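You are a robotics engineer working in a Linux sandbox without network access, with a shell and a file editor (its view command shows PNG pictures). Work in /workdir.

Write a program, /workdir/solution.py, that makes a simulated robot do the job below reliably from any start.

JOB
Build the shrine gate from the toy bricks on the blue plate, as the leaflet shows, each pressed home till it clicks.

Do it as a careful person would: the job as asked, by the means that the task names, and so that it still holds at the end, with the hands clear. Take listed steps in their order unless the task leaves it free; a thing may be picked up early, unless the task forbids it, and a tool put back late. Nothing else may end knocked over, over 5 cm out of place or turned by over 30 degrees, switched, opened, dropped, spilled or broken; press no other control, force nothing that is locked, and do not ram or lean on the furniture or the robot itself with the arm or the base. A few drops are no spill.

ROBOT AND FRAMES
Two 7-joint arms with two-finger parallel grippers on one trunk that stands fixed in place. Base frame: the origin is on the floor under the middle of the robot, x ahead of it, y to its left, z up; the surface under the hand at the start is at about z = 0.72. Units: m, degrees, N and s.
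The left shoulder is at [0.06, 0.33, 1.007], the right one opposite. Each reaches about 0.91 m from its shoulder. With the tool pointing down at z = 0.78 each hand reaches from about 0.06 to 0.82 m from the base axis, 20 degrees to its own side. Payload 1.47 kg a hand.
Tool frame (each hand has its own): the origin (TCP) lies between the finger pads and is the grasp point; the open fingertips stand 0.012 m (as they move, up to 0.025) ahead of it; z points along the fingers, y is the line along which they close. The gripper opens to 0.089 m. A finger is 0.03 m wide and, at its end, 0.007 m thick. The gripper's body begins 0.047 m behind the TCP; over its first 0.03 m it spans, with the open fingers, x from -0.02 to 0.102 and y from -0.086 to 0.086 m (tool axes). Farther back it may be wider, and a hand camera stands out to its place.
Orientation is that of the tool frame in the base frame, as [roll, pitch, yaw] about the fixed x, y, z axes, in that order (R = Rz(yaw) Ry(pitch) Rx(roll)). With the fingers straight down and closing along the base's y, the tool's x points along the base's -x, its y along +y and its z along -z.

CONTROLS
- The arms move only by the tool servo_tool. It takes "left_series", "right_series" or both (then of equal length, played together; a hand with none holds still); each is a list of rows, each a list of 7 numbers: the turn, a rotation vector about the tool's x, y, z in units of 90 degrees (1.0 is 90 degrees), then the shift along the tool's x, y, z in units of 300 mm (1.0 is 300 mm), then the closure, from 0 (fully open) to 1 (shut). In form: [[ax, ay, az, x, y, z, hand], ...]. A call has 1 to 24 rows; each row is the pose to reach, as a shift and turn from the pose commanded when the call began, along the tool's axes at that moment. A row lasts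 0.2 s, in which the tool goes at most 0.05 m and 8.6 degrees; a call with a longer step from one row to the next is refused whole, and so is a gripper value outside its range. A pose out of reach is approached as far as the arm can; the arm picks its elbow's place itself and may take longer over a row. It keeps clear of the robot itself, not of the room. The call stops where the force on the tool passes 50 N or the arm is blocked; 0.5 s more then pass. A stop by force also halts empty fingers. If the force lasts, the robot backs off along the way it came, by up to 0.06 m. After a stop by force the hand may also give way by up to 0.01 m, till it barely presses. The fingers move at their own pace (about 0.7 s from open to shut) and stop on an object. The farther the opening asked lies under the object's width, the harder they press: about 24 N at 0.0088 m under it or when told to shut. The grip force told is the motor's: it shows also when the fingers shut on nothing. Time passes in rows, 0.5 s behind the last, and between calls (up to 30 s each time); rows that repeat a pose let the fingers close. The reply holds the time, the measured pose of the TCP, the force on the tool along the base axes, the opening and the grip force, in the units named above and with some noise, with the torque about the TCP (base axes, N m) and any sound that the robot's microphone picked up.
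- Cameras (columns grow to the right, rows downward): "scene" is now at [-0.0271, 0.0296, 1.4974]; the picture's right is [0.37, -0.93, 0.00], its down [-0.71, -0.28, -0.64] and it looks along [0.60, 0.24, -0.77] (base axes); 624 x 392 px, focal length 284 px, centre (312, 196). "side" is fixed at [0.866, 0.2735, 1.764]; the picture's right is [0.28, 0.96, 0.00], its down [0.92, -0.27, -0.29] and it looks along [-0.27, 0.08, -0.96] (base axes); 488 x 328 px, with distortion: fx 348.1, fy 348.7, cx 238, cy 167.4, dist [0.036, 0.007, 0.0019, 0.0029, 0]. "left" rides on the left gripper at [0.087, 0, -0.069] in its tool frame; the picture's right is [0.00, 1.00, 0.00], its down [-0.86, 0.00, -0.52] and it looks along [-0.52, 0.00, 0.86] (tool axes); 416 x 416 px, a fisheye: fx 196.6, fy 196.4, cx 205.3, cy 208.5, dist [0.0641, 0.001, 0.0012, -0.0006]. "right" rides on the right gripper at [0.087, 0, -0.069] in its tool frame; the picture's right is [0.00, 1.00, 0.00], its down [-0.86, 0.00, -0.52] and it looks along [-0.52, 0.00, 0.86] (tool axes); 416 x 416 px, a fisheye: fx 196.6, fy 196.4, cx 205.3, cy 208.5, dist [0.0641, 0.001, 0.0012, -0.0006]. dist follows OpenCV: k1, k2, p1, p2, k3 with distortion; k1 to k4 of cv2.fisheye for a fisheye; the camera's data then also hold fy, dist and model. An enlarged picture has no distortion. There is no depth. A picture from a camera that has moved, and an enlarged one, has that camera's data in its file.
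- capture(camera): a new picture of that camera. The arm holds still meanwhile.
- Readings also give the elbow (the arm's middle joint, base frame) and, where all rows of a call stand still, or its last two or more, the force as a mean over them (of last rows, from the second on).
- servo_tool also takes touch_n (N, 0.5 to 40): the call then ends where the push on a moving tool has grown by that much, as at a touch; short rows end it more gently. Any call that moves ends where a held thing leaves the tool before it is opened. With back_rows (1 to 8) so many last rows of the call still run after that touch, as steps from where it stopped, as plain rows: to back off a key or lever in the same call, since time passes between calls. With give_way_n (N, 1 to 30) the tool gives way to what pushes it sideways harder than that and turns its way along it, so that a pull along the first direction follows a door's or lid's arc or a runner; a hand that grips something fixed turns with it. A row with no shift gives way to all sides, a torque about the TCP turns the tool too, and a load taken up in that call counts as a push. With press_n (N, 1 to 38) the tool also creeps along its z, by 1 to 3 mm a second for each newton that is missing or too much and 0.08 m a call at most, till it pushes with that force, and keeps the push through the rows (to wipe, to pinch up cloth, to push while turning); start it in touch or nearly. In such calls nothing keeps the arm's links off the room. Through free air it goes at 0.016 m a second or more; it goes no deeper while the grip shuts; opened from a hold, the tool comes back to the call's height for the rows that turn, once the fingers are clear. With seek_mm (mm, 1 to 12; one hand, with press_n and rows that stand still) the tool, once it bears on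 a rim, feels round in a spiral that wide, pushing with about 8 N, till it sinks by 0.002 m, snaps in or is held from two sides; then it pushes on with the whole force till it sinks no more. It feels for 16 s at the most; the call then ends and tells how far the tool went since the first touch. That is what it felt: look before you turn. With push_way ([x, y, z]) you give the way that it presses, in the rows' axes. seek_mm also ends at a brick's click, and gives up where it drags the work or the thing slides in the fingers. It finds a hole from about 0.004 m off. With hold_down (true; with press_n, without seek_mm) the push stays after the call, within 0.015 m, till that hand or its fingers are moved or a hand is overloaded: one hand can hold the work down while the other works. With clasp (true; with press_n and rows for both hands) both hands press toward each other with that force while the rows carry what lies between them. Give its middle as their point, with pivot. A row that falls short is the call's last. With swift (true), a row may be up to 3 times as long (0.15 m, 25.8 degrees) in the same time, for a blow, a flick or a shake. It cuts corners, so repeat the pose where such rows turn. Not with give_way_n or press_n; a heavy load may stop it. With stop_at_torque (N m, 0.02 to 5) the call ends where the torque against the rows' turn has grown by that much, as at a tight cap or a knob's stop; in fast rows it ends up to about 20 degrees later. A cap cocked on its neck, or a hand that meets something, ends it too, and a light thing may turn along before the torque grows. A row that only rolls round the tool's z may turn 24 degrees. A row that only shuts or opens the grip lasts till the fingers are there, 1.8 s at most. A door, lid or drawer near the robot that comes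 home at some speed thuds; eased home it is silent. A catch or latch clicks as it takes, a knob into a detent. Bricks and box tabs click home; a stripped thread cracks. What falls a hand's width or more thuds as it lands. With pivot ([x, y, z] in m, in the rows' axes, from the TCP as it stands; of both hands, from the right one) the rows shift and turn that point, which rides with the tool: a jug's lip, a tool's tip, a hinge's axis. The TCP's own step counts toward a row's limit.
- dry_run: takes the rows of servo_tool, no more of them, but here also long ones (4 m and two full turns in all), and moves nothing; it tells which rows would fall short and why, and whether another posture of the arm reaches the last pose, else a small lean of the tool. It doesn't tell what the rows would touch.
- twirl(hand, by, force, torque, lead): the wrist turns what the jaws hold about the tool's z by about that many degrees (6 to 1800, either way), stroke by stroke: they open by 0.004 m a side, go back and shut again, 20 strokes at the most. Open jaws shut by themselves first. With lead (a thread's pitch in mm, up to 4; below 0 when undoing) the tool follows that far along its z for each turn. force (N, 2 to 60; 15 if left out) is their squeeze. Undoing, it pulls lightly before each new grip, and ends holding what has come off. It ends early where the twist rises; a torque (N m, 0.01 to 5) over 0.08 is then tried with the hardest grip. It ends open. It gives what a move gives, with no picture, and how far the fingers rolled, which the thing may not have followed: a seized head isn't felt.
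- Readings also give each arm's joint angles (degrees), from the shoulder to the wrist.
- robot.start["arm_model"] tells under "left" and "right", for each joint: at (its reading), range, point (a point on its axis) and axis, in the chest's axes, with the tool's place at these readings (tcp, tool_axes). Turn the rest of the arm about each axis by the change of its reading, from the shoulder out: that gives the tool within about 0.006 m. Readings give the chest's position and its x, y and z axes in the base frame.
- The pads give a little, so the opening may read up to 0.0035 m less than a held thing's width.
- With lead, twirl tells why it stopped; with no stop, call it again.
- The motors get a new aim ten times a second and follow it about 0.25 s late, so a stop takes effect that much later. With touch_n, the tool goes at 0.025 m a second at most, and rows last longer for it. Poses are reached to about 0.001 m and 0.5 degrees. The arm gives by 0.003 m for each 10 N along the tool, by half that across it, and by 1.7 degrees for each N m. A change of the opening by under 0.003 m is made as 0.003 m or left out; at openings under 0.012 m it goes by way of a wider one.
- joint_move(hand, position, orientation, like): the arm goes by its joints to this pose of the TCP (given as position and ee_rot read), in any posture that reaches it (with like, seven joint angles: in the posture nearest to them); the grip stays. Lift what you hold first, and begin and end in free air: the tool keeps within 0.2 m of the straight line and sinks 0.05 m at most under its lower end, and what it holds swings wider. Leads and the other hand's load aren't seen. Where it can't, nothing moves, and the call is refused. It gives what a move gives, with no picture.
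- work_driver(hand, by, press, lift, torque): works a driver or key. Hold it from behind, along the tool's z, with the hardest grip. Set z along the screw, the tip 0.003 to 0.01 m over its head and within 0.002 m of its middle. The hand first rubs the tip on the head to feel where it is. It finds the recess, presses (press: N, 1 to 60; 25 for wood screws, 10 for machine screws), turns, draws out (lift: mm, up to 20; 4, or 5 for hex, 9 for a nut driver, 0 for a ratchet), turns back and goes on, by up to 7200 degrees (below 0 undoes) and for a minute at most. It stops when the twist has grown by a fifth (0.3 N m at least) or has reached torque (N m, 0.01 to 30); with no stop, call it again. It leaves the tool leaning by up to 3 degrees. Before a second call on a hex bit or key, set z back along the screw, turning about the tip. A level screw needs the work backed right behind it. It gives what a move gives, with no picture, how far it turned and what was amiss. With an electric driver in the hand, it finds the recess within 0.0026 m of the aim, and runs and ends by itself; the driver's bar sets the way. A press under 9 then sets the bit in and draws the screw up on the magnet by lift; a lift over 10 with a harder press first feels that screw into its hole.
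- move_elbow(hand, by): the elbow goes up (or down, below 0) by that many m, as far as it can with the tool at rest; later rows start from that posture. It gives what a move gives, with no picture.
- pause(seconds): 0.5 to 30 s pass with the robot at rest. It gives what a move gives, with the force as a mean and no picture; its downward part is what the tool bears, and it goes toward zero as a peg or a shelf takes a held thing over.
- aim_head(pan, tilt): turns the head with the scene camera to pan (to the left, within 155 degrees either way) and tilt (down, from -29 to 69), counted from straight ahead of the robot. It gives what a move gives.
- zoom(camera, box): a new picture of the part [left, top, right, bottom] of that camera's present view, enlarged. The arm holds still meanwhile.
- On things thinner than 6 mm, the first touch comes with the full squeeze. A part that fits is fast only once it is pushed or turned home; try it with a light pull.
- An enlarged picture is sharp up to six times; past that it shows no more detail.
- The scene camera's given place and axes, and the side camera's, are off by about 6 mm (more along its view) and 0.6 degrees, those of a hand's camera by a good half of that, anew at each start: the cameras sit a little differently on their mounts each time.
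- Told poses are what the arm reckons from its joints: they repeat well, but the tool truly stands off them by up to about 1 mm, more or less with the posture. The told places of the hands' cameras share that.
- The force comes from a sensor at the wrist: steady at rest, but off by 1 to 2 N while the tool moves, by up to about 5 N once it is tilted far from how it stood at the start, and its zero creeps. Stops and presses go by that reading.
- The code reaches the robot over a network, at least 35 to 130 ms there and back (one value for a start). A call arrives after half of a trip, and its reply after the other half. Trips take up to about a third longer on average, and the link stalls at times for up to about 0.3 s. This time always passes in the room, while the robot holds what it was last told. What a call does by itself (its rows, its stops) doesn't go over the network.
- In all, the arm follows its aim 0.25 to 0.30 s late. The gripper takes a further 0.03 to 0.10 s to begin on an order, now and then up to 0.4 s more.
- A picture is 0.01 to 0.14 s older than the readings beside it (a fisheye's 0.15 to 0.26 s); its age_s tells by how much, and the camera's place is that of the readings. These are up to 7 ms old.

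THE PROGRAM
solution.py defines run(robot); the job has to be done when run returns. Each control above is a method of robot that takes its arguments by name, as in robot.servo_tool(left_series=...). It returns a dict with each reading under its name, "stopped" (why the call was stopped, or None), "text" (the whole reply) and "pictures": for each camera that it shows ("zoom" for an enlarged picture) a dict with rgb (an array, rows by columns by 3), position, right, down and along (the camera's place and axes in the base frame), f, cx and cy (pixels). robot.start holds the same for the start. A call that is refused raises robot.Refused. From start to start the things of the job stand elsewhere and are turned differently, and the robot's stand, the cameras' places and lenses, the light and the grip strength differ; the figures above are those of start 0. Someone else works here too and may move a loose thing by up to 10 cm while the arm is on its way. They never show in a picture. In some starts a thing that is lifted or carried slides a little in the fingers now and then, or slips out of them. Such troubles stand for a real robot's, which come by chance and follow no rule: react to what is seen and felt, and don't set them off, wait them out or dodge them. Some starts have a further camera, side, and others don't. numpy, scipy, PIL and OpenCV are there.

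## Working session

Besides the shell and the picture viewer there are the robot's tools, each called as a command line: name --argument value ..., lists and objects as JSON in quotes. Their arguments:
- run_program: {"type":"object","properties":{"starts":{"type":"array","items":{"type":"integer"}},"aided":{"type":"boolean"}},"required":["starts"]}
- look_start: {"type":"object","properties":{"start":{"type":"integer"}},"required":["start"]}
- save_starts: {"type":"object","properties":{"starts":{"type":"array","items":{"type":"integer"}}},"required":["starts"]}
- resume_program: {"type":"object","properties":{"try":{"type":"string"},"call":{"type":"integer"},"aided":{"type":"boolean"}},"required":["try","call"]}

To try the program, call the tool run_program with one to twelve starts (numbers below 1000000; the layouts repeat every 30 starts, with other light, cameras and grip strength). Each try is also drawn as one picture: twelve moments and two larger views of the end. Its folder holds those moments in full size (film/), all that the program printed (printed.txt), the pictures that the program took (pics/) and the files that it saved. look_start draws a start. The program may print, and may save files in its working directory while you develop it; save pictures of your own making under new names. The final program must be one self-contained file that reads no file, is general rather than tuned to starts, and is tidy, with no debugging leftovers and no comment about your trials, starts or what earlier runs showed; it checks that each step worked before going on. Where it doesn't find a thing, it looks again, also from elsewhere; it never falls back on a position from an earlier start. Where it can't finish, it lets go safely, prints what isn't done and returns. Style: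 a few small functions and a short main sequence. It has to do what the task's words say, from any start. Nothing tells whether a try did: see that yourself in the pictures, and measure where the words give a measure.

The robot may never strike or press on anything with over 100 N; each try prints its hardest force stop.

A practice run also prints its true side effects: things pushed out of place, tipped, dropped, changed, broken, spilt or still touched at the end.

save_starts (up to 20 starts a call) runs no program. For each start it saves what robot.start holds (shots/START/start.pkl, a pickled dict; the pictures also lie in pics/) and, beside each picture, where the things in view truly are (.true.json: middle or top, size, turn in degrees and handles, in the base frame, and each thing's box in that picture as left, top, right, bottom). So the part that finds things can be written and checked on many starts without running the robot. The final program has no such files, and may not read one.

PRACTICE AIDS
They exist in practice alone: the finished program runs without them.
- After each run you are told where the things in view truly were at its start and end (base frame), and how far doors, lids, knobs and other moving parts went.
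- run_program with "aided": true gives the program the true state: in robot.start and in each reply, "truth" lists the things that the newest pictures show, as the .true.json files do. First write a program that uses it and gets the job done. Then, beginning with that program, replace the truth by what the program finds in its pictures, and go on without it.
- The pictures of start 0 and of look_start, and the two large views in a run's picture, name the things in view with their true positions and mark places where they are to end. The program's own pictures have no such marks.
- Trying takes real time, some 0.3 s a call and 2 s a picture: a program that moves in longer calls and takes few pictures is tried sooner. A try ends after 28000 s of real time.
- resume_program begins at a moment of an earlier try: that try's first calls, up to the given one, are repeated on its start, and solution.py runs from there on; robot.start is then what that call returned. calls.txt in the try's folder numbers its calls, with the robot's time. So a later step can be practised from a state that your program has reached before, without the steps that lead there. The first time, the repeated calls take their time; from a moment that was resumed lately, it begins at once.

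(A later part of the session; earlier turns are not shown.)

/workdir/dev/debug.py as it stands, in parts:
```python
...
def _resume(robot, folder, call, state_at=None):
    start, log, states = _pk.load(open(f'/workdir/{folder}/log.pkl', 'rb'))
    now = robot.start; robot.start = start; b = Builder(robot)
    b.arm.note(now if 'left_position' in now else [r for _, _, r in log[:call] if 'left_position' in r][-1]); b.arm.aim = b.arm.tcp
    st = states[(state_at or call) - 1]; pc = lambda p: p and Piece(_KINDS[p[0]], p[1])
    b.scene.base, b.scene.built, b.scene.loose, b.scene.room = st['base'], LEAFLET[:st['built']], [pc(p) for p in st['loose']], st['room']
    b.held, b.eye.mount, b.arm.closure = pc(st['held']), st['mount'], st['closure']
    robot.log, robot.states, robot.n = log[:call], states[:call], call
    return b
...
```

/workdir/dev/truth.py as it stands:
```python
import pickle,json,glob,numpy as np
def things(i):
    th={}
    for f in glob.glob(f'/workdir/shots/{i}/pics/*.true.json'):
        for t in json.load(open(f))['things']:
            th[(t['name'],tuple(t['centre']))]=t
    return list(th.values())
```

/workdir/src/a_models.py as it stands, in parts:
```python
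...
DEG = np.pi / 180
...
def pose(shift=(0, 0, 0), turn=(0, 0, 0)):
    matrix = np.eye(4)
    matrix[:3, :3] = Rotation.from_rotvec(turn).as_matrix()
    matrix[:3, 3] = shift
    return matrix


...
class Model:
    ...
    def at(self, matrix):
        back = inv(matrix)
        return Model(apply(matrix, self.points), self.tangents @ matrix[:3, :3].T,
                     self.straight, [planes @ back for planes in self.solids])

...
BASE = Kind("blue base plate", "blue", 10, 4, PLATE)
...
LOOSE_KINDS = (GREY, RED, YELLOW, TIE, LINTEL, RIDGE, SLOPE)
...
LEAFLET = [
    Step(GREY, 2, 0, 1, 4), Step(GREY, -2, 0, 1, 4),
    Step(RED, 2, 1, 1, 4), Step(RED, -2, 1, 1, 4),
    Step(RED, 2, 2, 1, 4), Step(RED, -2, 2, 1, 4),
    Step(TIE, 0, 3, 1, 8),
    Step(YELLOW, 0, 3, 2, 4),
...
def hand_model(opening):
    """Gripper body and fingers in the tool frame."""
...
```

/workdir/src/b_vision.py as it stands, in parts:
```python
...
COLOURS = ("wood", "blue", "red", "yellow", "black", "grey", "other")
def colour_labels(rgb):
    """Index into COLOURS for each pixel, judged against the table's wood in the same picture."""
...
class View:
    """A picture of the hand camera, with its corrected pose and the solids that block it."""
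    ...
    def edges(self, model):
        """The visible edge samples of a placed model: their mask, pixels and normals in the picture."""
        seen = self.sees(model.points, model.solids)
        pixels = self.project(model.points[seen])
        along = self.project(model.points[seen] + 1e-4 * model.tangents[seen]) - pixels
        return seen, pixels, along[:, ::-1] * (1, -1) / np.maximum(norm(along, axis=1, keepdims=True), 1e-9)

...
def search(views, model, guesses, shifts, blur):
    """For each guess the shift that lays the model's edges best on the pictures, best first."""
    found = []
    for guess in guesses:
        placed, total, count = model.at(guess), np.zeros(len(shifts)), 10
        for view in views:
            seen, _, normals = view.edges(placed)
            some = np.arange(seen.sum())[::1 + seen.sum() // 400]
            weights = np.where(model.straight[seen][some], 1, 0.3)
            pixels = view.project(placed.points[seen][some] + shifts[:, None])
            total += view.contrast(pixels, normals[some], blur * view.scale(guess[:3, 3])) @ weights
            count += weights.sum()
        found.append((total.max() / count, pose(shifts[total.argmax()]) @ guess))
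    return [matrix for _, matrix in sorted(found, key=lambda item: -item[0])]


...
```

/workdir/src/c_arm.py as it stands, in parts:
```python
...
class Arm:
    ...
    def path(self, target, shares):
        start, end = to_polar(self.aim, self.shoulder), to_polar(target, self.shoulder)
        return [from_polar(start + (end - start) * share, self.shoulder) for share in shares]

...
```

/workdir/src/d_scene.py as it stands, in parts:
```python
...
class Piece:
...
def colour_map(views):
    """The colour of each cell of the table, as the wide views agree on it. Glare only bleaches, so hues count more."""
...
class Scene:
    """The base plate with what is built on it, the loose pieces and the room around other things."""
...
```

resume_program --try "runs/010_start0" --call 38

```text
start 0: the program ran to its end; ended at 183 s after 60 calls; force stops 0; side effects: gate is still touched; picture: runs/015_start0/film.png
truly, at the start (base frame, m): blue base plate middle [0.696, 0.366, 0.725], turned 110.0 degrees; grey two-by-two brick middle [0.549, 0.57, 0.732], turned -62.0 degrees; grey two-by-two brick middle [0.653, -0.012, 0.732], turned -119.0 degrees; red two-by-two brick middle [0.557, 0.437, 0.732], turned -73.0 degrees; red two-by-two brick middle [0.61, 0.609, 0.732], turned -119.0 degrees; red two-by-two brick middle [0.602, 0.275, 0.732], turned -95.0 degrees; red two-by-two brick middle [0.483, 0.258, 0.732], turned -110.0 degrees; red two-by-eight building plate middle [0.463, 0.069, 0.725], turned -79.0 degrees; yellow two-by-two brick middle [0.517, 0.516, 0.732], turned -93.0 degrees; red two-by-two brick middle [0.705, 0.507, 0.732], turned -84.0 degrees; red two-by-two brick middle [0.646, 0.521, 0.732], turned 101.0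 degrees; red two-by-eight brick middle [0.698, 0.097, 0.732], turned 76.0 degrees; black two-by-four brick middle [0.626, 0.199, 0.732], turned -108.0 degrees; black two-by-three sloped brick middle [0.7, 0.21, 0.732], turned -64.0 degrees; black two-by-three sloped brick middle [0.698, 0.567, 0.732], turned 86.0 degrees; leaflet middle [0.378, 0.575, 0.853], turned 91.0 degrees
truly, at the end (base frame, m): blue base plate middle [0.696, 0.366, 0.725], turned 110.0 degrees; grey two-by-two brick middle [0.686, 0.397, 0.753], turned -160.0 degrees; grey two-by-two brick middle [0.653, -0.012, 0.732], turned -119.0 degrees; red two-by-two brick middle [0.557, 0.437, 0.732], turned -73.0 degrees; red two-by-two brick middle [0.61, 0.609, 0.732], turned -119.0 degrees; red two-by-two brick middle [0.602, 0.275, 0.732], turned -95.0 degrees; red two-by-two brick middle [0.483, 0.258, 0.732], turned -110.0 degrees; red two-by-eight building plate middle [0.463, 0.069, 0.725], turned -79.0 degrees; yellow two-by-two brick middle [0.517, 0.516, 0.732], turned -93.0 degrees; red two-by-two brick middle [0.705, 0.507, 0.732], turned -84.0 degrees; red two-by-two brick middle [0.646, 0.521, 0.732], turned 101.0 degrees; red two-by-eight brick middle [0.698, 0.097, 0.732], turned 76.0 degrees; black two-by-four brick middle [0.626, 0.199, 0.732], turned -108.0 degrees; black two-by-three sloped brick middle [0.7, 0.21, 0.732], turned -64.0 degrees; black two-by-three sloped brick middle [0.698, 0.567, 0.732], turned 86.0 degrees; leaflet middle [0.378, 0.575, 0.853], turned 91.0 degrees
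[60 184s] end; cpu 1
```

```bash
cd /workdir; cat > dev/t5.py <<'E'
import pickle,numpy as np,cv2
np.set_printoptions(precision=2,suppress=True,linewidth=200)
out=pickle.load(open('runs/015_start0/q.pkl','rb'))
C=np.array([c[:3,3] for c,t in out])*1e3;T=np.array([t[:3,3] for c,t in out])*1e3;E=T-C
print(E.mean(0),E[:30].std(0),E[30:].std(0))
im=np.full((500,1500,3),255,np.uint8);m=C.mean(0)
for j,(a,b) in enumerate(((0,1),(0,2),(1,2))):
  for k,(c,t) in enumerate(zip(C,T)):
    P=lambda p:(int(250+500*j+(p[a]-m[a])*100),int(250-(p[b]-m[b])*(100 if b==1 else 35)))
    cv2.line(im,P(c+E.mean(0)),P(t),(200,200,200));cv2.circle(im,P(t),4,(255,0,0) if k<30 else (0,0,255),-1)
cv2.imwrite('dev/m1.png',im)
E
python3 dev/t5.py
```

```text
[ 0.01 -0.54 -0.49] [0.31 0.21 0.28] [0.3  0.25 0.21]
```

View /workdir/dev/m1.png

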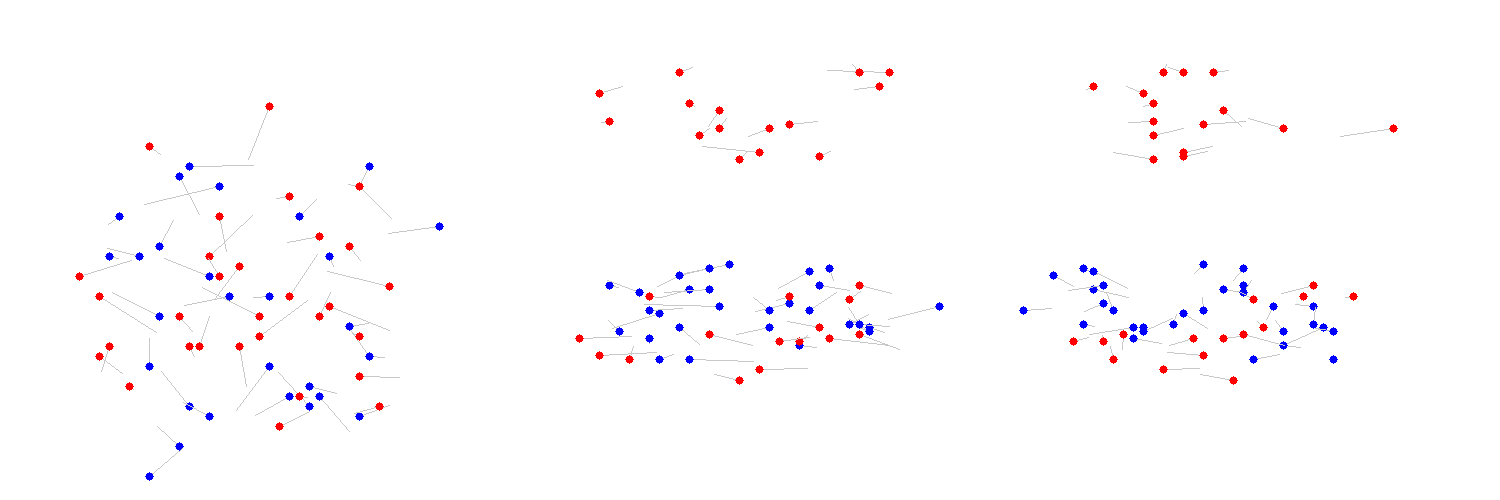

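```bash
cd /workdir; grep find_pieces runs/010_start0/printed.txt; cat > dev/rep.py <<'E'
import sys;sys.path.insert(0,'/workdir/dev')
from t3 import *
U=np.array([1e3]*3+[1/DEG]*3)
KINDS=[BASE,*LOOSE_KINDS]
pal=np.array([(200,170,110),(0,0,255),(255,0,0),(255,255,0),(0,0,0),(130,130,130),(255,255,255)],np.uint8)
T=lambda r:pose(r['left_position'],Rotation.from_euler('xyz',r['left_ee_rot'],degrees=True).as_rotvec())
class Run:
    def __init__(s,name):
        d=pickle.load(open(f'/workdir/runs/{name}/log.pkl','rb'));s.start,s.log=d[:2];s.states=d[2] if len(d)>2 else None
    def reading(s,call): return [r for _,_,r in s.log[:call] if 'left_position' in r][-1]
    def view(s,call,mount=None):
        r=s.reading(call);mount=s.states[-1]['mount'] if mount is None else mount
        return View(list(s.log[call-1][2]['pictures'].values())[0],mount,hand_model(r['left_gripper_width']).at(T(r)).solids)
    def survey(s,call,mount=None,n=3):
        idx=[i+1 for i in range(call) if s.log[i][0]=='capture'][-n:]
        return [s.view(j,mount) for i in idx for j in (i,i+1)]
    def scene(s,call):
        st=s.states[call-1];sc=Scene();sc.base,sc.built,sc.room=st['base'],LEAFLET[:st['built']],st['room']
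        sc.loose=[Piece(KINDS[k],p) for k,p in st['loose']];sc.held=st['held'] and Piece(KINDS[st['held'][0]],st['held'][1]);return sc
def cmap(vs): return pal[np.vectorize(COLOURS.index)(colour_map(vs))][::-1,::-1]
def draw(v,items,k=2):
    im=cv2.resize(v.rgb.astype(np.uint8),None,fx=k,fy=k,interpolation=cv2.INTER_CUBIC)
    for m,M in items:
        seen,px,n=v.edges(m.at(M))
        for u in px*k+(k-1)/2: cv2.circle(im,tuple(u.round().astype(int)),1 if k>1 else 0,(0,255,0),-1)
    return im
def save(ims,cols,out='/workdir/dev/m1.png'):
    h=max(i.shape[0] for i in ims);w=max(i.shape[1] for i in ims);M=np.zeros((h*-(-len(ims)//cols),w*cols,3),np.uint8)
    for k,i in enumerate(ims): M[k//cols*h:,k%cols*w:][:i.shape[0],:i.shape[1]]=i
    cv2.imwrite(out,M[...,::-1])
E
python3 - <<'E'
import sys;sys.path.insert(0,'/workdir/dev')
from rep import *
r=Run('010_start0');m=pose(np.array([-1.6,-.54,1.2])/1e3,np.array([-.27,.18,.04])*DEG)
vs=r.survey(69,m)
save([v.rgb for v in vs[::2]]+[cmap(vs)]+[v.rgb for v in vs[1::2]]+[pal[colour_labels(vs[2].rgb)]],4)
E
```

```text
[23 43s] find_pieces red2x8plate(0.464,0.070,102) red2x2brick(0.482,0.258,160) red2x2brick(0.557,0.438,107) red2x2brick(0.602,0.275,86) red2x2brick(0.610,0.610,61) red2x2brick(0.646,0.522,101) red2x8brick(0.699,0.098,76) red2x2brick(0.704,0.508,96) yellow2x2brick(0.516,0.517,87) grey2x2brick(0.549,0.571,28) grey2x2brick(0.653,-0.011,61) black2x4brick(0.626,0.200,72) black2x3slope(0.700,0.211,-64) black2x3slope(0.698,0.568,86) [] cpu 6.3
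[69 123s] find_pieces red2x2brick(0.318,0.348,-87) red2x8plate(0.463,0.070,101) red2x2brick(0.557,0.438,107) red2x2brick(0.602,0.275,85) red2x2brick(0.610,0.610,61) red2x2brick(0.645,0.522,101) red2x8brick(0.699,0.098,76) red2x2brick(0.704,0.508,97) yellow2x2brick(0.300,0.497,158) yellow2x2brick(0.516,0.517,87) grey2x2brick(0.600,0.353,112) black2x4brick(0.626,0.200,72) black2x3slope(0.700,0.210,-64) black2x3slope(0.698,0.567,86) [] cpu 6.5
```

View /workdir/dev/m1.png

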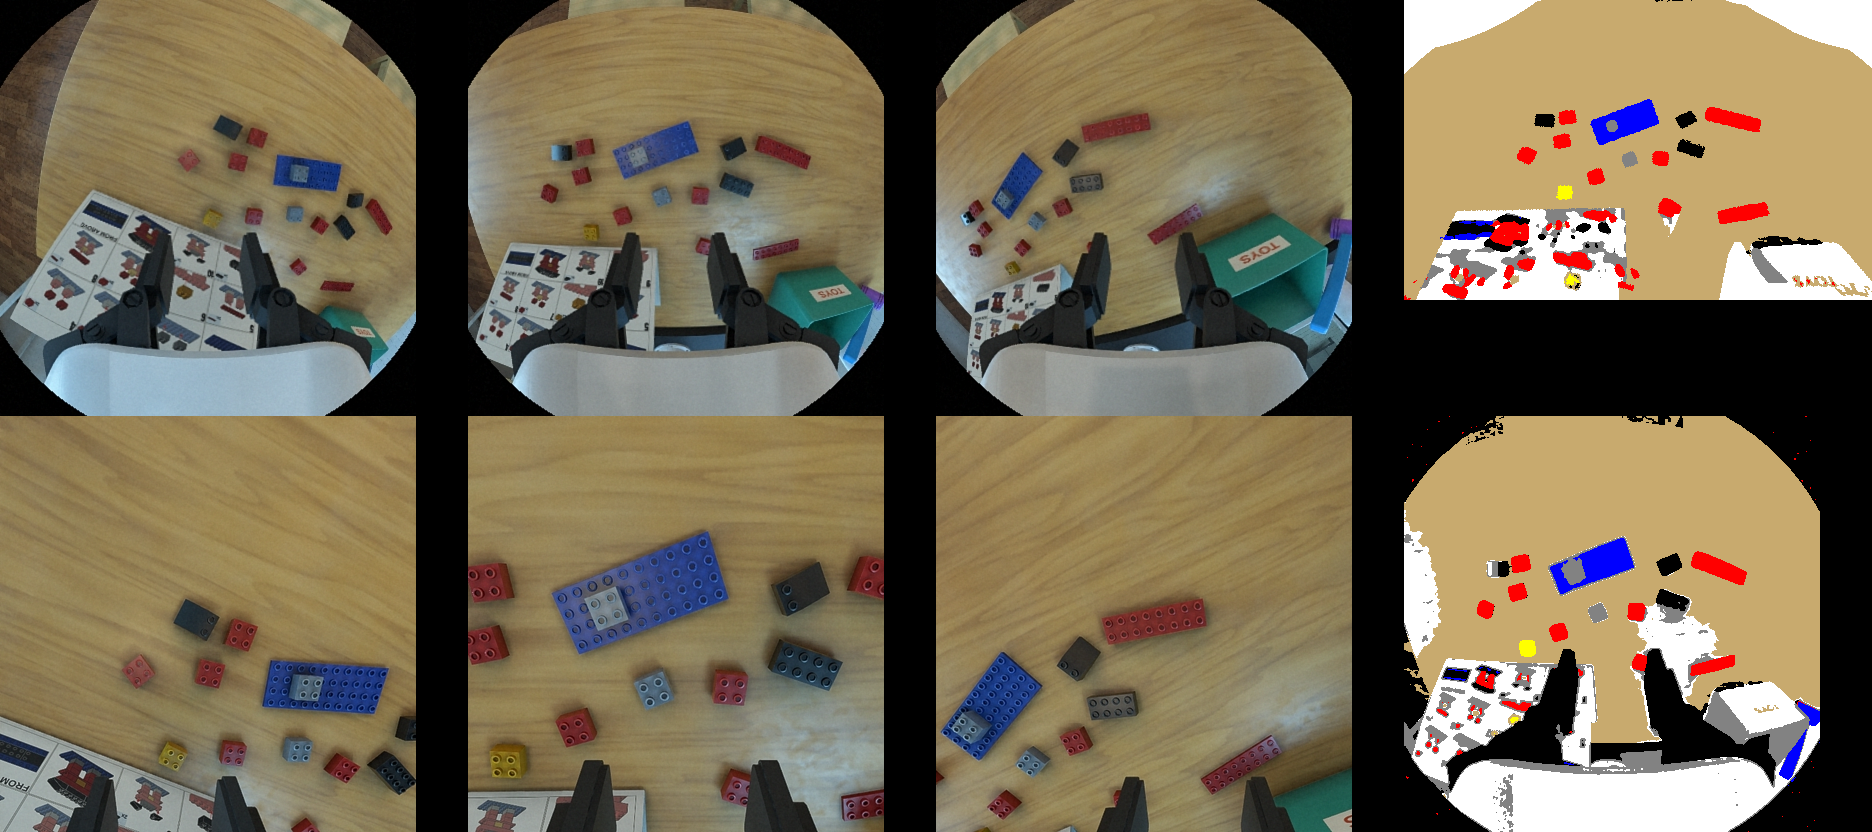

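```bash
cd /workdir && ls && wc -l src/* dev/*.py dev/*.sh && cat src/a_models.py
```

```text
dev
pics
runs
shots
solution.py
src
start0
  190 src/a_models.py
  178 src/b_vision.py
  124 src/c_arm.py
  111 src/d_scene.py
  302 src/e_build.py
   39 dev/col.py
   86 dev/debug.py
   10 dev/exp.py
   68 dev/exp1.py
   50 dev/geo.py
   23 dev/lay.py
   11 dev/leaf.py
   27 dev/lib0.py
   12 dev/mont.py
   30 dev/rep.py
   12 dev/summ.py
   40 dev/t1.py
   27 dev/t2.py
   41 dev/t3.py
   10 dev/t4.py
   11 dev/t5.py
    7 dev/truth.py
   20 dev/v0.py
    5 dev/mk.sh
 1434 total
"""Build the shrine gate from toy bricks with the left arm and its hand camera."""
import itertools
from dataclasses import dataclass

import cv2
import numpy as np
from scipy import ndimage
from scipy.optimize import least_squares
from scipy.spatial.transform import Rotation

PITCH, BRICK, PLATE, STUD = 0.016, 0.0192, 0.0064, 0.0042
STUD_RINGS = (0.0029, 0.0047)
SEAM = 0.0001
TABLE = 0.72
SHOULDER = np.array([0.06, 0.33, 1.007])
FULL_OPENING = 0.0887
DEG = np.pi / 180


class Setback(Exception):
    """A step did not work out."""


# ---------------------------------------------------------------- geometry

def pose(shift=(0, 0, 0), turn=(0, 0, 0)):
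    matrix = np.eye(4)
    matrix[:3, :3] = Rotation.from_rotvec(turn).as_matrix()
    matrix[:3, 3] = shift
    return matrix


def level(x, y, z, yaw=0.0):
    return pose((x, y, z), (0, 0, yaw))


def raised(matrix, height):
    return pose((0, 0, height)) @ matrix


def apply(matrix, points):
    return np.asarray(points) @ matrix[:3, :3].T + matrix[:3, 3]


def turn_of(matrix):
    return Rotation.from_matrix(matrix[:3, :3]).as_rotvec()


def vector_of(matrix):
    return np.r_[matrix[:3, 3], turn_of(matrix)]


def yaw_of(matrix):
    return np.arctan2(matrix[1, 0], matrix[0, 0])


def wrap(angle):
    return (angle + np.pi) % (2 * np.pi) - np.pi


def spread(reach, step):
    count = int(round(reach / step))
    return np.arange(-count, count + 1) * step


def grid(*axes):
    return np.stack(np.meshgrid(*axes, indexing="ij"), -1).reshape(-1, len(axes))


inv, norm = np.linalg.inv, np.linalg.norm
DOWN = pose(turn=(np.pi, 0, 0))


@dataclass
class Model:
    """Edge samples (straight ones and stud rings) and the convex solids that can hide them."""
    points: np.ndarray
    tangents: np.ndarray
    straight: np.ndarray
    solids: list

    def at(self, matrix):
        back = inv(matrix)
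        return Model(apply(matrix, self.points), self.tangents @ matrix[:3, :3].T,
                     self.straight, [planes @ back for planes in self.solids])

    def __add__(self, other):
        return Model(np.r_[self.points, other.points], np.r_[self.tangents, other.tangents],
                     np.r_[self.straight, other.straight], self.solids + other.solids)


def prism(profile, low, high, spacing=0.002):
    """A convex x-z profile (counter-clockwise) drawn out along y from low to high."""
    lines, planes = [], [(0, -1, 0, low), (0, 1, 0, -high)]
    for (x0, z0), (x1, z1) in zip(profile, profile[1:] + profile[:1]):
        lines += [((x0, y, z0), (x1, y, z1)) for y in (low, high)]
        lines.append(((x0, low, z0), (x0, high, z0)))
        normal = np.array([z1 - z0, 0, x0 - x1]) / np.hypot(z1 - z0, x0 - x1)
        planes.append((*normal, -normal @ (x0, 0, z0)))
    points, tangents = [], []
    for start, end in np.array(lines):
        count = max(1, int(norm(end - start) / spacing))
        points += [start + (end - start) * (k + 0.5) / count for k in range(count)]
        tangents += [(end - start) / norm(end - start)] * count
    return Model(np.array(points), np.array(tangents), np.ones(len(points), bool), [np.array(planes)])


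def block(xs, ys, zs, spacing=0.002):
    return prism([(xs[0], zs[0]), (xs[1], zs[0]), (xs[1], zs[1]), (xs[0], zs[1])], *ys, spacing)


def rings(centres, radii):
    angles = (np.arange(12) + 0.5) * np.pi / 6
    out = np.c_[np.cos(angles), np.sin(angles), 0 * angles]
    points = np.concatenate([centre + radius * out for centre in centres for radius in radii])
    tangents = np.tile(np.cross((0, 0, 1), out), (len(centres) * len(radii), 1))
    return Model(points, tangents, np.zeros(len(points), bool), [])


class Kind:
    """A sort of piece. Its origin is the middle of its underside; a slope falls toward +x."""

    def __init__(self, name, colour, long, wide, height, sloped=False):
        self.name, self.colour, self.height, self.sloped = name, colour, height, sloped
        self.length, self.width = long * PITCH, wide * PITCH
        self.symmetry = 1 if sloped else 4 if long == wide else 2
        x, y = self.length / 2 - SEAM, self.width / 2 - SEAM
        top = [(x, 0.0036), (PITCH - x, height)] if sloped else [(x, height)]
        columns = (np.arange(1 if sloped else long) - (long - 1) / 2) * PITCH
        studs = grid(columns, (np.arange(wide) - (wide - 1) / 2) * PITCH, [height + STUD])
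        self.model = prism([(-x, 0), (x, 0), *top, (-x, height)], -y, y) + rings(studs, STUD_RINGS)


BASE = Kind("blue base plate", "blue", 10, 4, PLATE)
GREY = Kind("grey 2x2 brick", "grey", 2, 2, BRICK)
RED = Kind("red 2x2 brick", "red", 2, 2, BRICK)
YELLOW = Kind("yellow 2x2 brick", "yellow", 2, 2, BRICK)
TIE = Kind("red 2x8 plate", "red", 8, 2, PLATE)
LINTEL = Kind("red 2x8 brick", "red", 8, 2, BRICK)
RIDGE = Kind("black 2x4 brick", "black", 4, 2, BRICK)
SLOPE = Kind("black 2x3 slope", "black", 3, 2, BRICK, sloped=True)
LOOSE_KINDS = (GREY, RED, YELLOW, TIE, LINTEL, RIDGE, SLOPE)


@dataclass
class Step:
    """One piece of the leaflet: where it sits on the base plate and how many studs it takes."""
    kind: Kind
    along: float
    bricks: int
    plates: int
    studs: int
    beside: bool = False

    @property
    def seat(self):
        return level(self.along * PITCH, 0, self.bricks * BRICK + self.plates * PLATE, np.pi * (self.along < 0))


LEAFLET = [
    Step(GREY, 2, 0, 1, 4), Step(GREY, -2, 0, 1, 4),
    Step(RED, 2, 1, 1, 4), Step(RED, -2, 1, 1, 4),
    Step(RED, 2, 2, 1, 4), Step(RED, -2, 2, 1, 4),
    Step(TIE, 0, 3, 1, 8),
    Step(YELLOW, 0, 3, 2, 4),
    Step(RED, 2, 3, 2, 4, beside=True), Step(RED, -2, 3, 2, 4, beside=True),
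    Step(LINTEL, 0, 4, 2, 12),
    Step(RIDGE, 0, 5, 2, 8),
    Step(SLOPE, 3.5, 5, 2, 4, beside=True), Step(SLOPE, -3.5, 5, 2, 4, beside=True),
]


def tip_length(opening):
    """How far the fingertips stand ahead of the TCP: they swing on links as they close."""
    return np.sqrt(0.055 ** 2 - (opening / 2 - 0.009) ** 2) - 0.030


def hand_model(opening):
    """Gripper body and fingers in the tool frame."""
    tip, inner = tip_length(opening), opening / 2
    finger = (block((-0.0155, 0.0155), (inner, inner + 0.0075), (tip - 0.016, tip), 0.005)
              + block((-0.0155, 0.0155), (inner, inner + 0.013), (tip - 0.036, tip - 0.016), 0.005)
              + block((-0.018, 0.018), (inner, inner + 0.022), (tip - 0.052, tip - 0.036), 0.008)
              + block((-0.02, 0.02), (inner, inner + 0.042), (-0.09, tip - 0.052), 0.008))
    body = block((-0.039, 0.039), (-0.05, 0.05), (-0.15, -0.047), 0.012)
    return body + finger + finger.at(level(0, 0, 0, np.pi))


CAMERA_BLOCK = block((0.04, 0.102), (-0.025, 0.025), (-0.12, -0.047), 0.012)
```

```bash
cd /workdir && cat src/b_vision.py src/c_arm.py
```

```text
# ---------------------------------------------------------------- vision

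COLOURS = ("wood", "blue", "red", "yellow", "black", "grey", "other")


def colour_labels(rgb):
    """Index into COLOURS for each pixel, judged against the table's wood in the same picture."""
    rgb = cv2.GaussianBlur(rgb, (0, 0), 0.7) + 6
    red, green, blue = rgb.transpose(2, 0, 1)
    wood = (green > 60) & (green < red * 1.02) & (green > red * 0.72) & (blue > green * 0.45) & (blue < green * 0.82)
    table = np.median(rgb[wood], 0) if wood.mean() > 0.02 else np.array([156.0, 136, 90])
    red, light, blue = np.log(rgb / table).transpose(2, 0, 1)
    warm, cold = red - light, blue - light
    tests = [cold > 0.72, warm + 0.45 * cold > 0.27, (cold < -0.26) & (light > -0.8), light < -0.65,
             (cold > 0.3) & (light < 0.12), (cold > 0.25) | (warm < -0.2)]
    return np.select(tests, range(1, len(COLOURS)), 0)


def hidden(points, eye, solids):
    """Which points have one of the convex solids between them and the eye."""
    covered = np.zeros(len(points), bool)
    for planes in solids:
        start = planes[:, :3] @ points.T + planes[:, 3:] + 0.0002
        rate = (planes[:, :3] @ eye + planes[:, 3] + 0.0002)[:, None] - start
        cross = -start / np.where(abs(rate) < 1e-12, 1e-12, rate)
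        covered |= np.where(rate < 0, cross, 0).max(0, initial=0) < np.where(rate >= 0, cross, 1).min(0, initial=1)
    return covered


def camera_pose(picture):
    axes = np.array([picture["right"], picture["down"], picture["along"]]).T
    return pose(picture["position"], Rotation.from_matrix(axes).as_rotvec())


def through_lens(lens, local):
    """Pixels of points given in the camera's frame."""
    if lens.get("model") == "fisheye":
        radius = np.maximum(norm(local[..., :2], axis=-1, keepdims=True), 1e-9)
        angle = np.arctan2(radius, local[..., 2:])
        flat = local[..., :2] / radius * angle * np.polyval([*lens["dist"][::-1], 1], angle ** 2)
    else:
        flat = local[..., :2] / np.maximum(local[..., 2:], 1e-3)
    return flat * (lens["f"], lens.get("fy", lens["f"])) + (lens["cx"], lens["cy"])


class View:
    """A picture of the hand camera, with its corrected pose and the solids that block it."""

    def __init__(self, picture, mount, blockers):
        self.lens, self.blockers, self.tensors = picture, blockers, {}
        self.rgb = np.asarray(picture["rgb"], np.float32)
        self.fisheye = picture.get("model") == "fisheye"
        self.told = camera_pose(picture)
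        self.pose = self.told @ mount

    @property
    def eye(self):
        return self.pose[:3, 3]

    def project(self, points):
        return through_lens(self.lens, (points - self.eye) @ self.pose[:3, :3])

    def scale(self, point):
        """Pixels per metre at a point."""
        return self.lens["f"] / (norm(point - self.eye) if self.fisheye else (point - self.eye) @ self.pose[:3, 2])

    def sees(self, points, solids=()):
        pixels, size = self.project(points), np.array(self.rgb.shape[1::-1])
        seen = ((pixels > 3) & (pixels < size - 4)).all(1)
        if self.fisheye:
            seen &= norm(pixels - size / 2, axis=1) < 0.52 * size[0]
        seen[seen] = ~hidden(points[seen], self.eye, [*self.blockers, *solids])
        return seen

    def read(self, image, pixels):
        column = np.clip(np.rint(pixels[..., 0]).astype(int), 0, image.shape[1] - 1)
        row = np.clip(np.rint(pixels[..., 1]).astype(int), 0, image.shape[0] - 1)
        return image[row, column]

    def edges(self, model):
        """The visible edge samples of a placed model: their mask, pixels and normals in the picture."""
        seen = self.sees(model.points, model.solids)
        pixels = self.project(model.points[seen])
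        along = self.project(model.points[seen] + 1e-4 * model.tangents[seen]) - pixels
        return seen, pixels, along[:, ::-1] * (1, -1) / np.maximum(norm(along, axis=1, keepdims=True), 1e-9)

    def contrast(self, pixels, normals, blur):
        """How clearly (0 to 1) the picture shows an edge across these normals."""
        blur = max(0.7, round(blur * 2) / 2)
        if blur not in self.tensors:
            smooth = cv2.GaussianBlur(np.sqrt(self.rgb + 10) * 20 * blur, (0, 0), blur)
            down, right = np.gradient(smooth, axis=(0, 1))
            self.tensors[blur] = np.dstack([(right * right).sum(2), (right * down).sum(2), (down * down).sum(2)])
        tensor, (x, y) = self.read(self.tensors[blur], pixels), normals.T
        across = np.maximum(tensor[..., 0] * x * x + 2 * tensor[..., 1] * x * y + tensor[..., 2] * y * y, 0)
        strength = np.maximum(np.sqrt(across) - np.sqrt(abs(tensor[..., 0] + tensor[..., 2] - across)), 0)
        return strength / (strength + 5)

    def nearest_edge(self, pixels, normals, window):
        """Offset along each normal to the best edge within the window, and that edge's strength."""
        offsets = spread(window + 1, 0.5)
        line = pixels[:, None] + normals[:, None] * offsets[:, None]
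        side = normals[:, None, ::-1] * (1, -1)
        profile = sum(cv2.remap(self.rgb, (line + k * side).astype(np.float32), None, cv2.INTER_CUBIC,
                                borderMode=cv2.BORDER_REPLICATE) for k in (-1, 0, 1)) / 3
        slope = norm(profile[:, 2:] - profile[:, :-2], axis=2)
        before, middle, after = slope[:, :-2], slope[:, 1:-1], slope[:, 2:]
        peaks = middle * ((middle >= before) & (middle >= after))
        best = np.arange(len(pixels)), np.argmax(peaks * np.exp(-(offsets[2:-2] / window) ** 2), 1)
        bend = np.minimum(before[best] - 2 * middle[best] + after[best], -1e-6)
        return offsets[2:-2][best[1]] + np.clip((before[best] - after[best]) / bend / 4, -0.25, 0.25), peaks[best]


def search(views, model, guesses, shifts, blur):
    """For each guess the shift that lays the model's edges best on the pictures, best first."""
    found = []
    for guess in guesses:
        placed, total, count = model.at(guess), np.zeros(len(shifts)), 10
        for view in views:
            seen, _, normals = view.edges(placed)
            some = np.arange(seen.sum())[::1 + seen.sum() // 400]
            weights = np.where(model.straight[seen][some], 1, 0.3)
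            pixels = view.project(placed.points[seen][some] + shifts[:, None])
            total += view.contrast(pixels, normals[some], blur * view.scale(guess[:3, 3])) @ weights
            count += weights.sum()
        found.append((total.max() / count, pose(shifts[total.argmax()]) @ guess))
    return [matrix for _, matrix in sorted(found, key=lambda item: -item[0])]


def refine(views, model, start, slack, anchor=None):
    """Fit a pose to the edges. slack: how far it may leave the anchor, in m and rad along its own axes."""
    anchor = start if anchor is None else anchor
    state, slack = vector_of(inv(anchor) @ start), np.array(slack)
    for reach in (0.0014, 0.001, 0.0007, 0.0005, 0.0003):
        sights = [(view, *view.edges(model.at(anchor @ pose(state[:3], state[3:])))) for view in views]
        sights = [(view, model.points[seen], normals) for view, seen, _, normals in sights if seen.any()]
        for _ in range(3):
            poses = [anchor @ pose(s[:3], s[3:]) for s in state + np.r_[np.zeros((1, 6)), np.eye(6) * 1e-5]]
            normal, pull = np.diag(slack ** -2), -state / slack ** 2
            for view, points, normals in sights:
                pixels, *nudged = view.project(np.array([apply(matrix, points) for matrix in poses]))
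                window = max(1.5, reach * view.scale(apply(poses[0], points.mean(0))))
                miss, strength = view.nearest_edge(pixels, normals, window)
                rates = ((nudged - pixels) * normals).sum(2) / 1e-5
                weight = strength ** 2 / (strength ** 2 + 36) / (1 + (miss / (0.35 * window)) ** 2)
                normal, pull = normal + (rates * weight) @ rates.T, pull + rates @ (weight * miss)
            state = state + np.linalg.solve(normal, pull)
    return anchor @ pose(state[:3], state[3:])


def support(views, model, matrix):
    """The share of the model's visible edges that the pictures confirm."""
    placed, hits = model.at(matrix), [np.zeros(10)]
    for view in views:
        seen, pixels, normals = view.edges(placed)
        if seen.any():
            near = max(0.7, 0.00025 * view.scale(placed.points[seen].mean(0)))
            miss, strength = view.nearest_edge(pixels, normals, 2.5 * near)
            hits.append((abs(miss) < near) * strength ** 2 / (strength ** 2 + 25))
    return np.concatenate(hits).mean()


def match(views, model, guesses, shifts, slack, keep=2):
    """Search coarsely, fit the best few guesses and return the winner as (support, pose)."""
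    fits = [refine(views, model, start, slack) for start in search(views, model, guesses, shifts, 0.001)[:keep]]
    return max(((support(views, model, fit), fit) for fit in fits), key=lambda item: item[0])


ON_TABLE = (0.01, 0.01, 0.0004, 0.15 * DEG, 0.15 * DEG, 10 * DEG)
FREE = (0.01, 0.01, 0.01, 2 * DEG, 2 * DEG, 10 * DEG)


def match_on_table(views, model, guess, reach, turns, slack=ON_TABLE, keep=2):
    steps = spread(reach, 0.002)
    guesses = [guess @ level(0, 0, 0, turn) for turn in turns]
    return match(views, model, guesses, grid(steps, steps, [0]), slack, keep)


# ---------------------------------------------------------------- arm and hand camera

def azimuth(point, shoulder=SHOULDER):
    return np.arctan2(point[1] - shoulder[1], point[0] - shoulder[0])


def to_polar(tool, shoulder=SHOULDER):
    """Radius, azimuth, height, swivel of the camera away from outward, and the lean along two axes."""
    bearing = azimuth(tool[:3, 3], shoulder)
    axis = np.cross((0, 0, -1), tool[:3, 2])
    lean = axis * np.arccos(np.clip(-tool[2, 2], -1, 1)) / max(norm(axis), 1e-9)
    swivel = wrap(yaw_of(pose(turn=-lean) @ tool) - bearing)
    return np.r_[norm((tool[:3, 3] - shoulder)[:2]), bearing, tool[2, 3], swivel, apply(level(0, 0, 0, -bearing), lean)[:2]]


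def from_polar(polar, shoulder=SHOULDER):
    radius, bearing, height, swivel, roll, pitch = polar
    return level(*shoulder[:2], 0, bearing) @ pose((radius, 0, height), (roll, pitch, 0)) @ level(0, 0, 0, swivel) @ DOWN


def reachable(tool):
    """Whether the left arm gets there with a bent elbow and away from the limit of its last joint."""
    wrist = tool[:3, 3] - 0.247 * tool[:3, 2] - SHOULDER
    across = wrist - tool[:3, 2] * (wrist @ tool[:3, 2])
    return norm(wrist - 0.076 * across / norm(across)) < 0.622 and abs(to_polar(tool)[3]) < 140 * DEG


class Arm:
    """Smooth moves, guarded approaches and presses of one arm."""

    def __init__(self, robot, side):
        self.robot, self.side, self.closure = robot, side, 0.0
        self.shoulder = SHOULDER * (1, 1 if side == "left" else -1, 1)
        self.note(robot.start)
        self.aim = self.tcp

    def note(self, reply):
        position, angles, self.width, self.force = (
            reply[f"{self.side}_{name}"] for name in ("position", "ee_rot", "gripper_width", "force"))
        self.tcp = pose(position, Rotation.from_euler("xyz", angles, degrees=True).as_rotvec())
        self.stopped, self.clicked = reply["stopped"], "click" in str(reply.get("heard"))

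    def send(self, poses, **options):
        steps = inv(self.aim) @ np.array(poses)
        rows = [[*turn_of(step) / (np.pi / 2), *step[:3, 3] / 0.3, self.closure] for step in steps]
        self.note(self.robot.servo_tool(**{f"{self.side}_series": np.array(rows).tolist()}, **options))
        gap = vector_of(inv(poses[-1]) @ self.tcp)
        trusted = not self.stopped and norm(gap[:3]) < 0.0012 and "press_n" not in options
        self.aim = poses[-1] @ pose(0.4 * gap[:3], 0.4 * gap[3:]) if trusted else self.tcp

    def path(self, target, shares):
        start, end = to_polar(self.aim, self.shoulder), to_polar(target, self.shoulder)
        return [from_polar(start + (end - start) * share, self.shoulder) for share in shares]

    def extent(self, target, stride):
        """In how many rows of that stride the way can be made."""
        way = np.array(self.path(target, np.linspace(0, 1, 9)))
        steps = inv(way[:-1]) @ way[1:]
        return 8 * max(max(norm(step[:3, 3]) / stride, norm(turn_of(step)) / (8 * DEG)) for step in steps)

    def move(self, target, settle=0):
        """Ease to a pose through free air."""
        while self.extent(target, 0.04) > 13:
            self.move(self.path(target, [0.5])[0])
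        count = int(1.5 * self.extent(target, 0.04)) + 2
        shares = np.minimum(np.arange(1, count + settle + 1) / count, 1)
        self.send(self.path(target, shares ** 2 * (3 - 2 * shares)))
        if self.stopped:
            raise Setback(f"the move was stopped: {self.stopped}")

    def approach(self, target, touch, stride=0.002):
        """Go slowly to a pose; tell whether something was touched on the way."""
        count = min(24, int(self.extent(target, stride)) + 1)
        self.send(self.path(target, np.arange(1, count + 1) / count), touch_n=touch)
        return bool(self.stopped)

    def press(self, force, rows):
        """Push along the tool, giving way sideways so that the loose base plate is not dragged."""
        self.send([self.aim] * rows, press_n=force, give_way_n=1)

    def grip(self, opening):
        self.closure = float(np.clip(1 - opening / FULL_OPENING, 0, 1))
        self.send([self.aim])


class Eye:
    """The left hand's camera."""

    def __init__(self, robot, arm):
        self.robot, self.arm, self.lens = robot, arm, robot.start["pictures"]["left"]
        self.on_tool, self.mount = inv(arm.tcp) @ camera_pose(self.lens), np.eye(4)

    def view(self, picture):
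        self.arm.tcp = camera_pose(picture) @ inv(self.on_tool)
        return View(picture, self.mount, hand_model(self.arm.width).at(self.arm.tcp).solids)

    def wide(self):
        return self.view(self.robot.capture(camera="left")["pictures"]["left"])

    def zoom(self, middle, half):
        size = np.array(self.lens["rgb"].shape[1::-1])
        half = np.clip(half, 0.08 * size[0], 0.28 * size[0])
        middle = np.clip(middle, half + 0.05 * size, 0.95 * size - half)
        box = [int(value) for value in (*middle - half, *middle + half)]
        return self.view(self.robot.zoom(camera="left", box=box)["pictures"]["zoom"])

    def look_at(self, points, margin=12):
        pixels = through_lens(self.lens, apply(inv(self.arm.tcp @ self.on_tool @ self.mount), points))
        return self.zoom((pixels.min(0) + pixels.max(0)) / 2, np.ptp(pixels, axis=0).max() / 2 + margin)

    def calibrate(self, sightings, base):
        """Find how the camera sits on its mount from (view, pose) fits of the base plate; give the misfit in pixels."""
        corners = grid((-0.08, 0.08), (-0.032, 0.032), [PLATE])

        def misses(state):
            mount, plate = pose(state[:3], state[3:6]), raised(base @ level(*state[6:8], 0, state[9]), state[8])
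            seen = [through_lens(view.lens, apply(inv(view.told @ mount) @ plate, corners))
                    - view.project(apply(fit, corners)) for view, fit in sightings]
            return np.r_[np.ravel(seen), state / (*[0.004] * 3, *[0.5 * DEG] * 3, 0.02, 0.02, 0.0005, 0.1)]

        result = least_squares(misses, np.zeros(10), x_scale=0.001)
        self.mount = pose(result.x[:3], result.x[3:6])
        return np.sqrt(np.mean(result.fun[:-10] ** 2))
```

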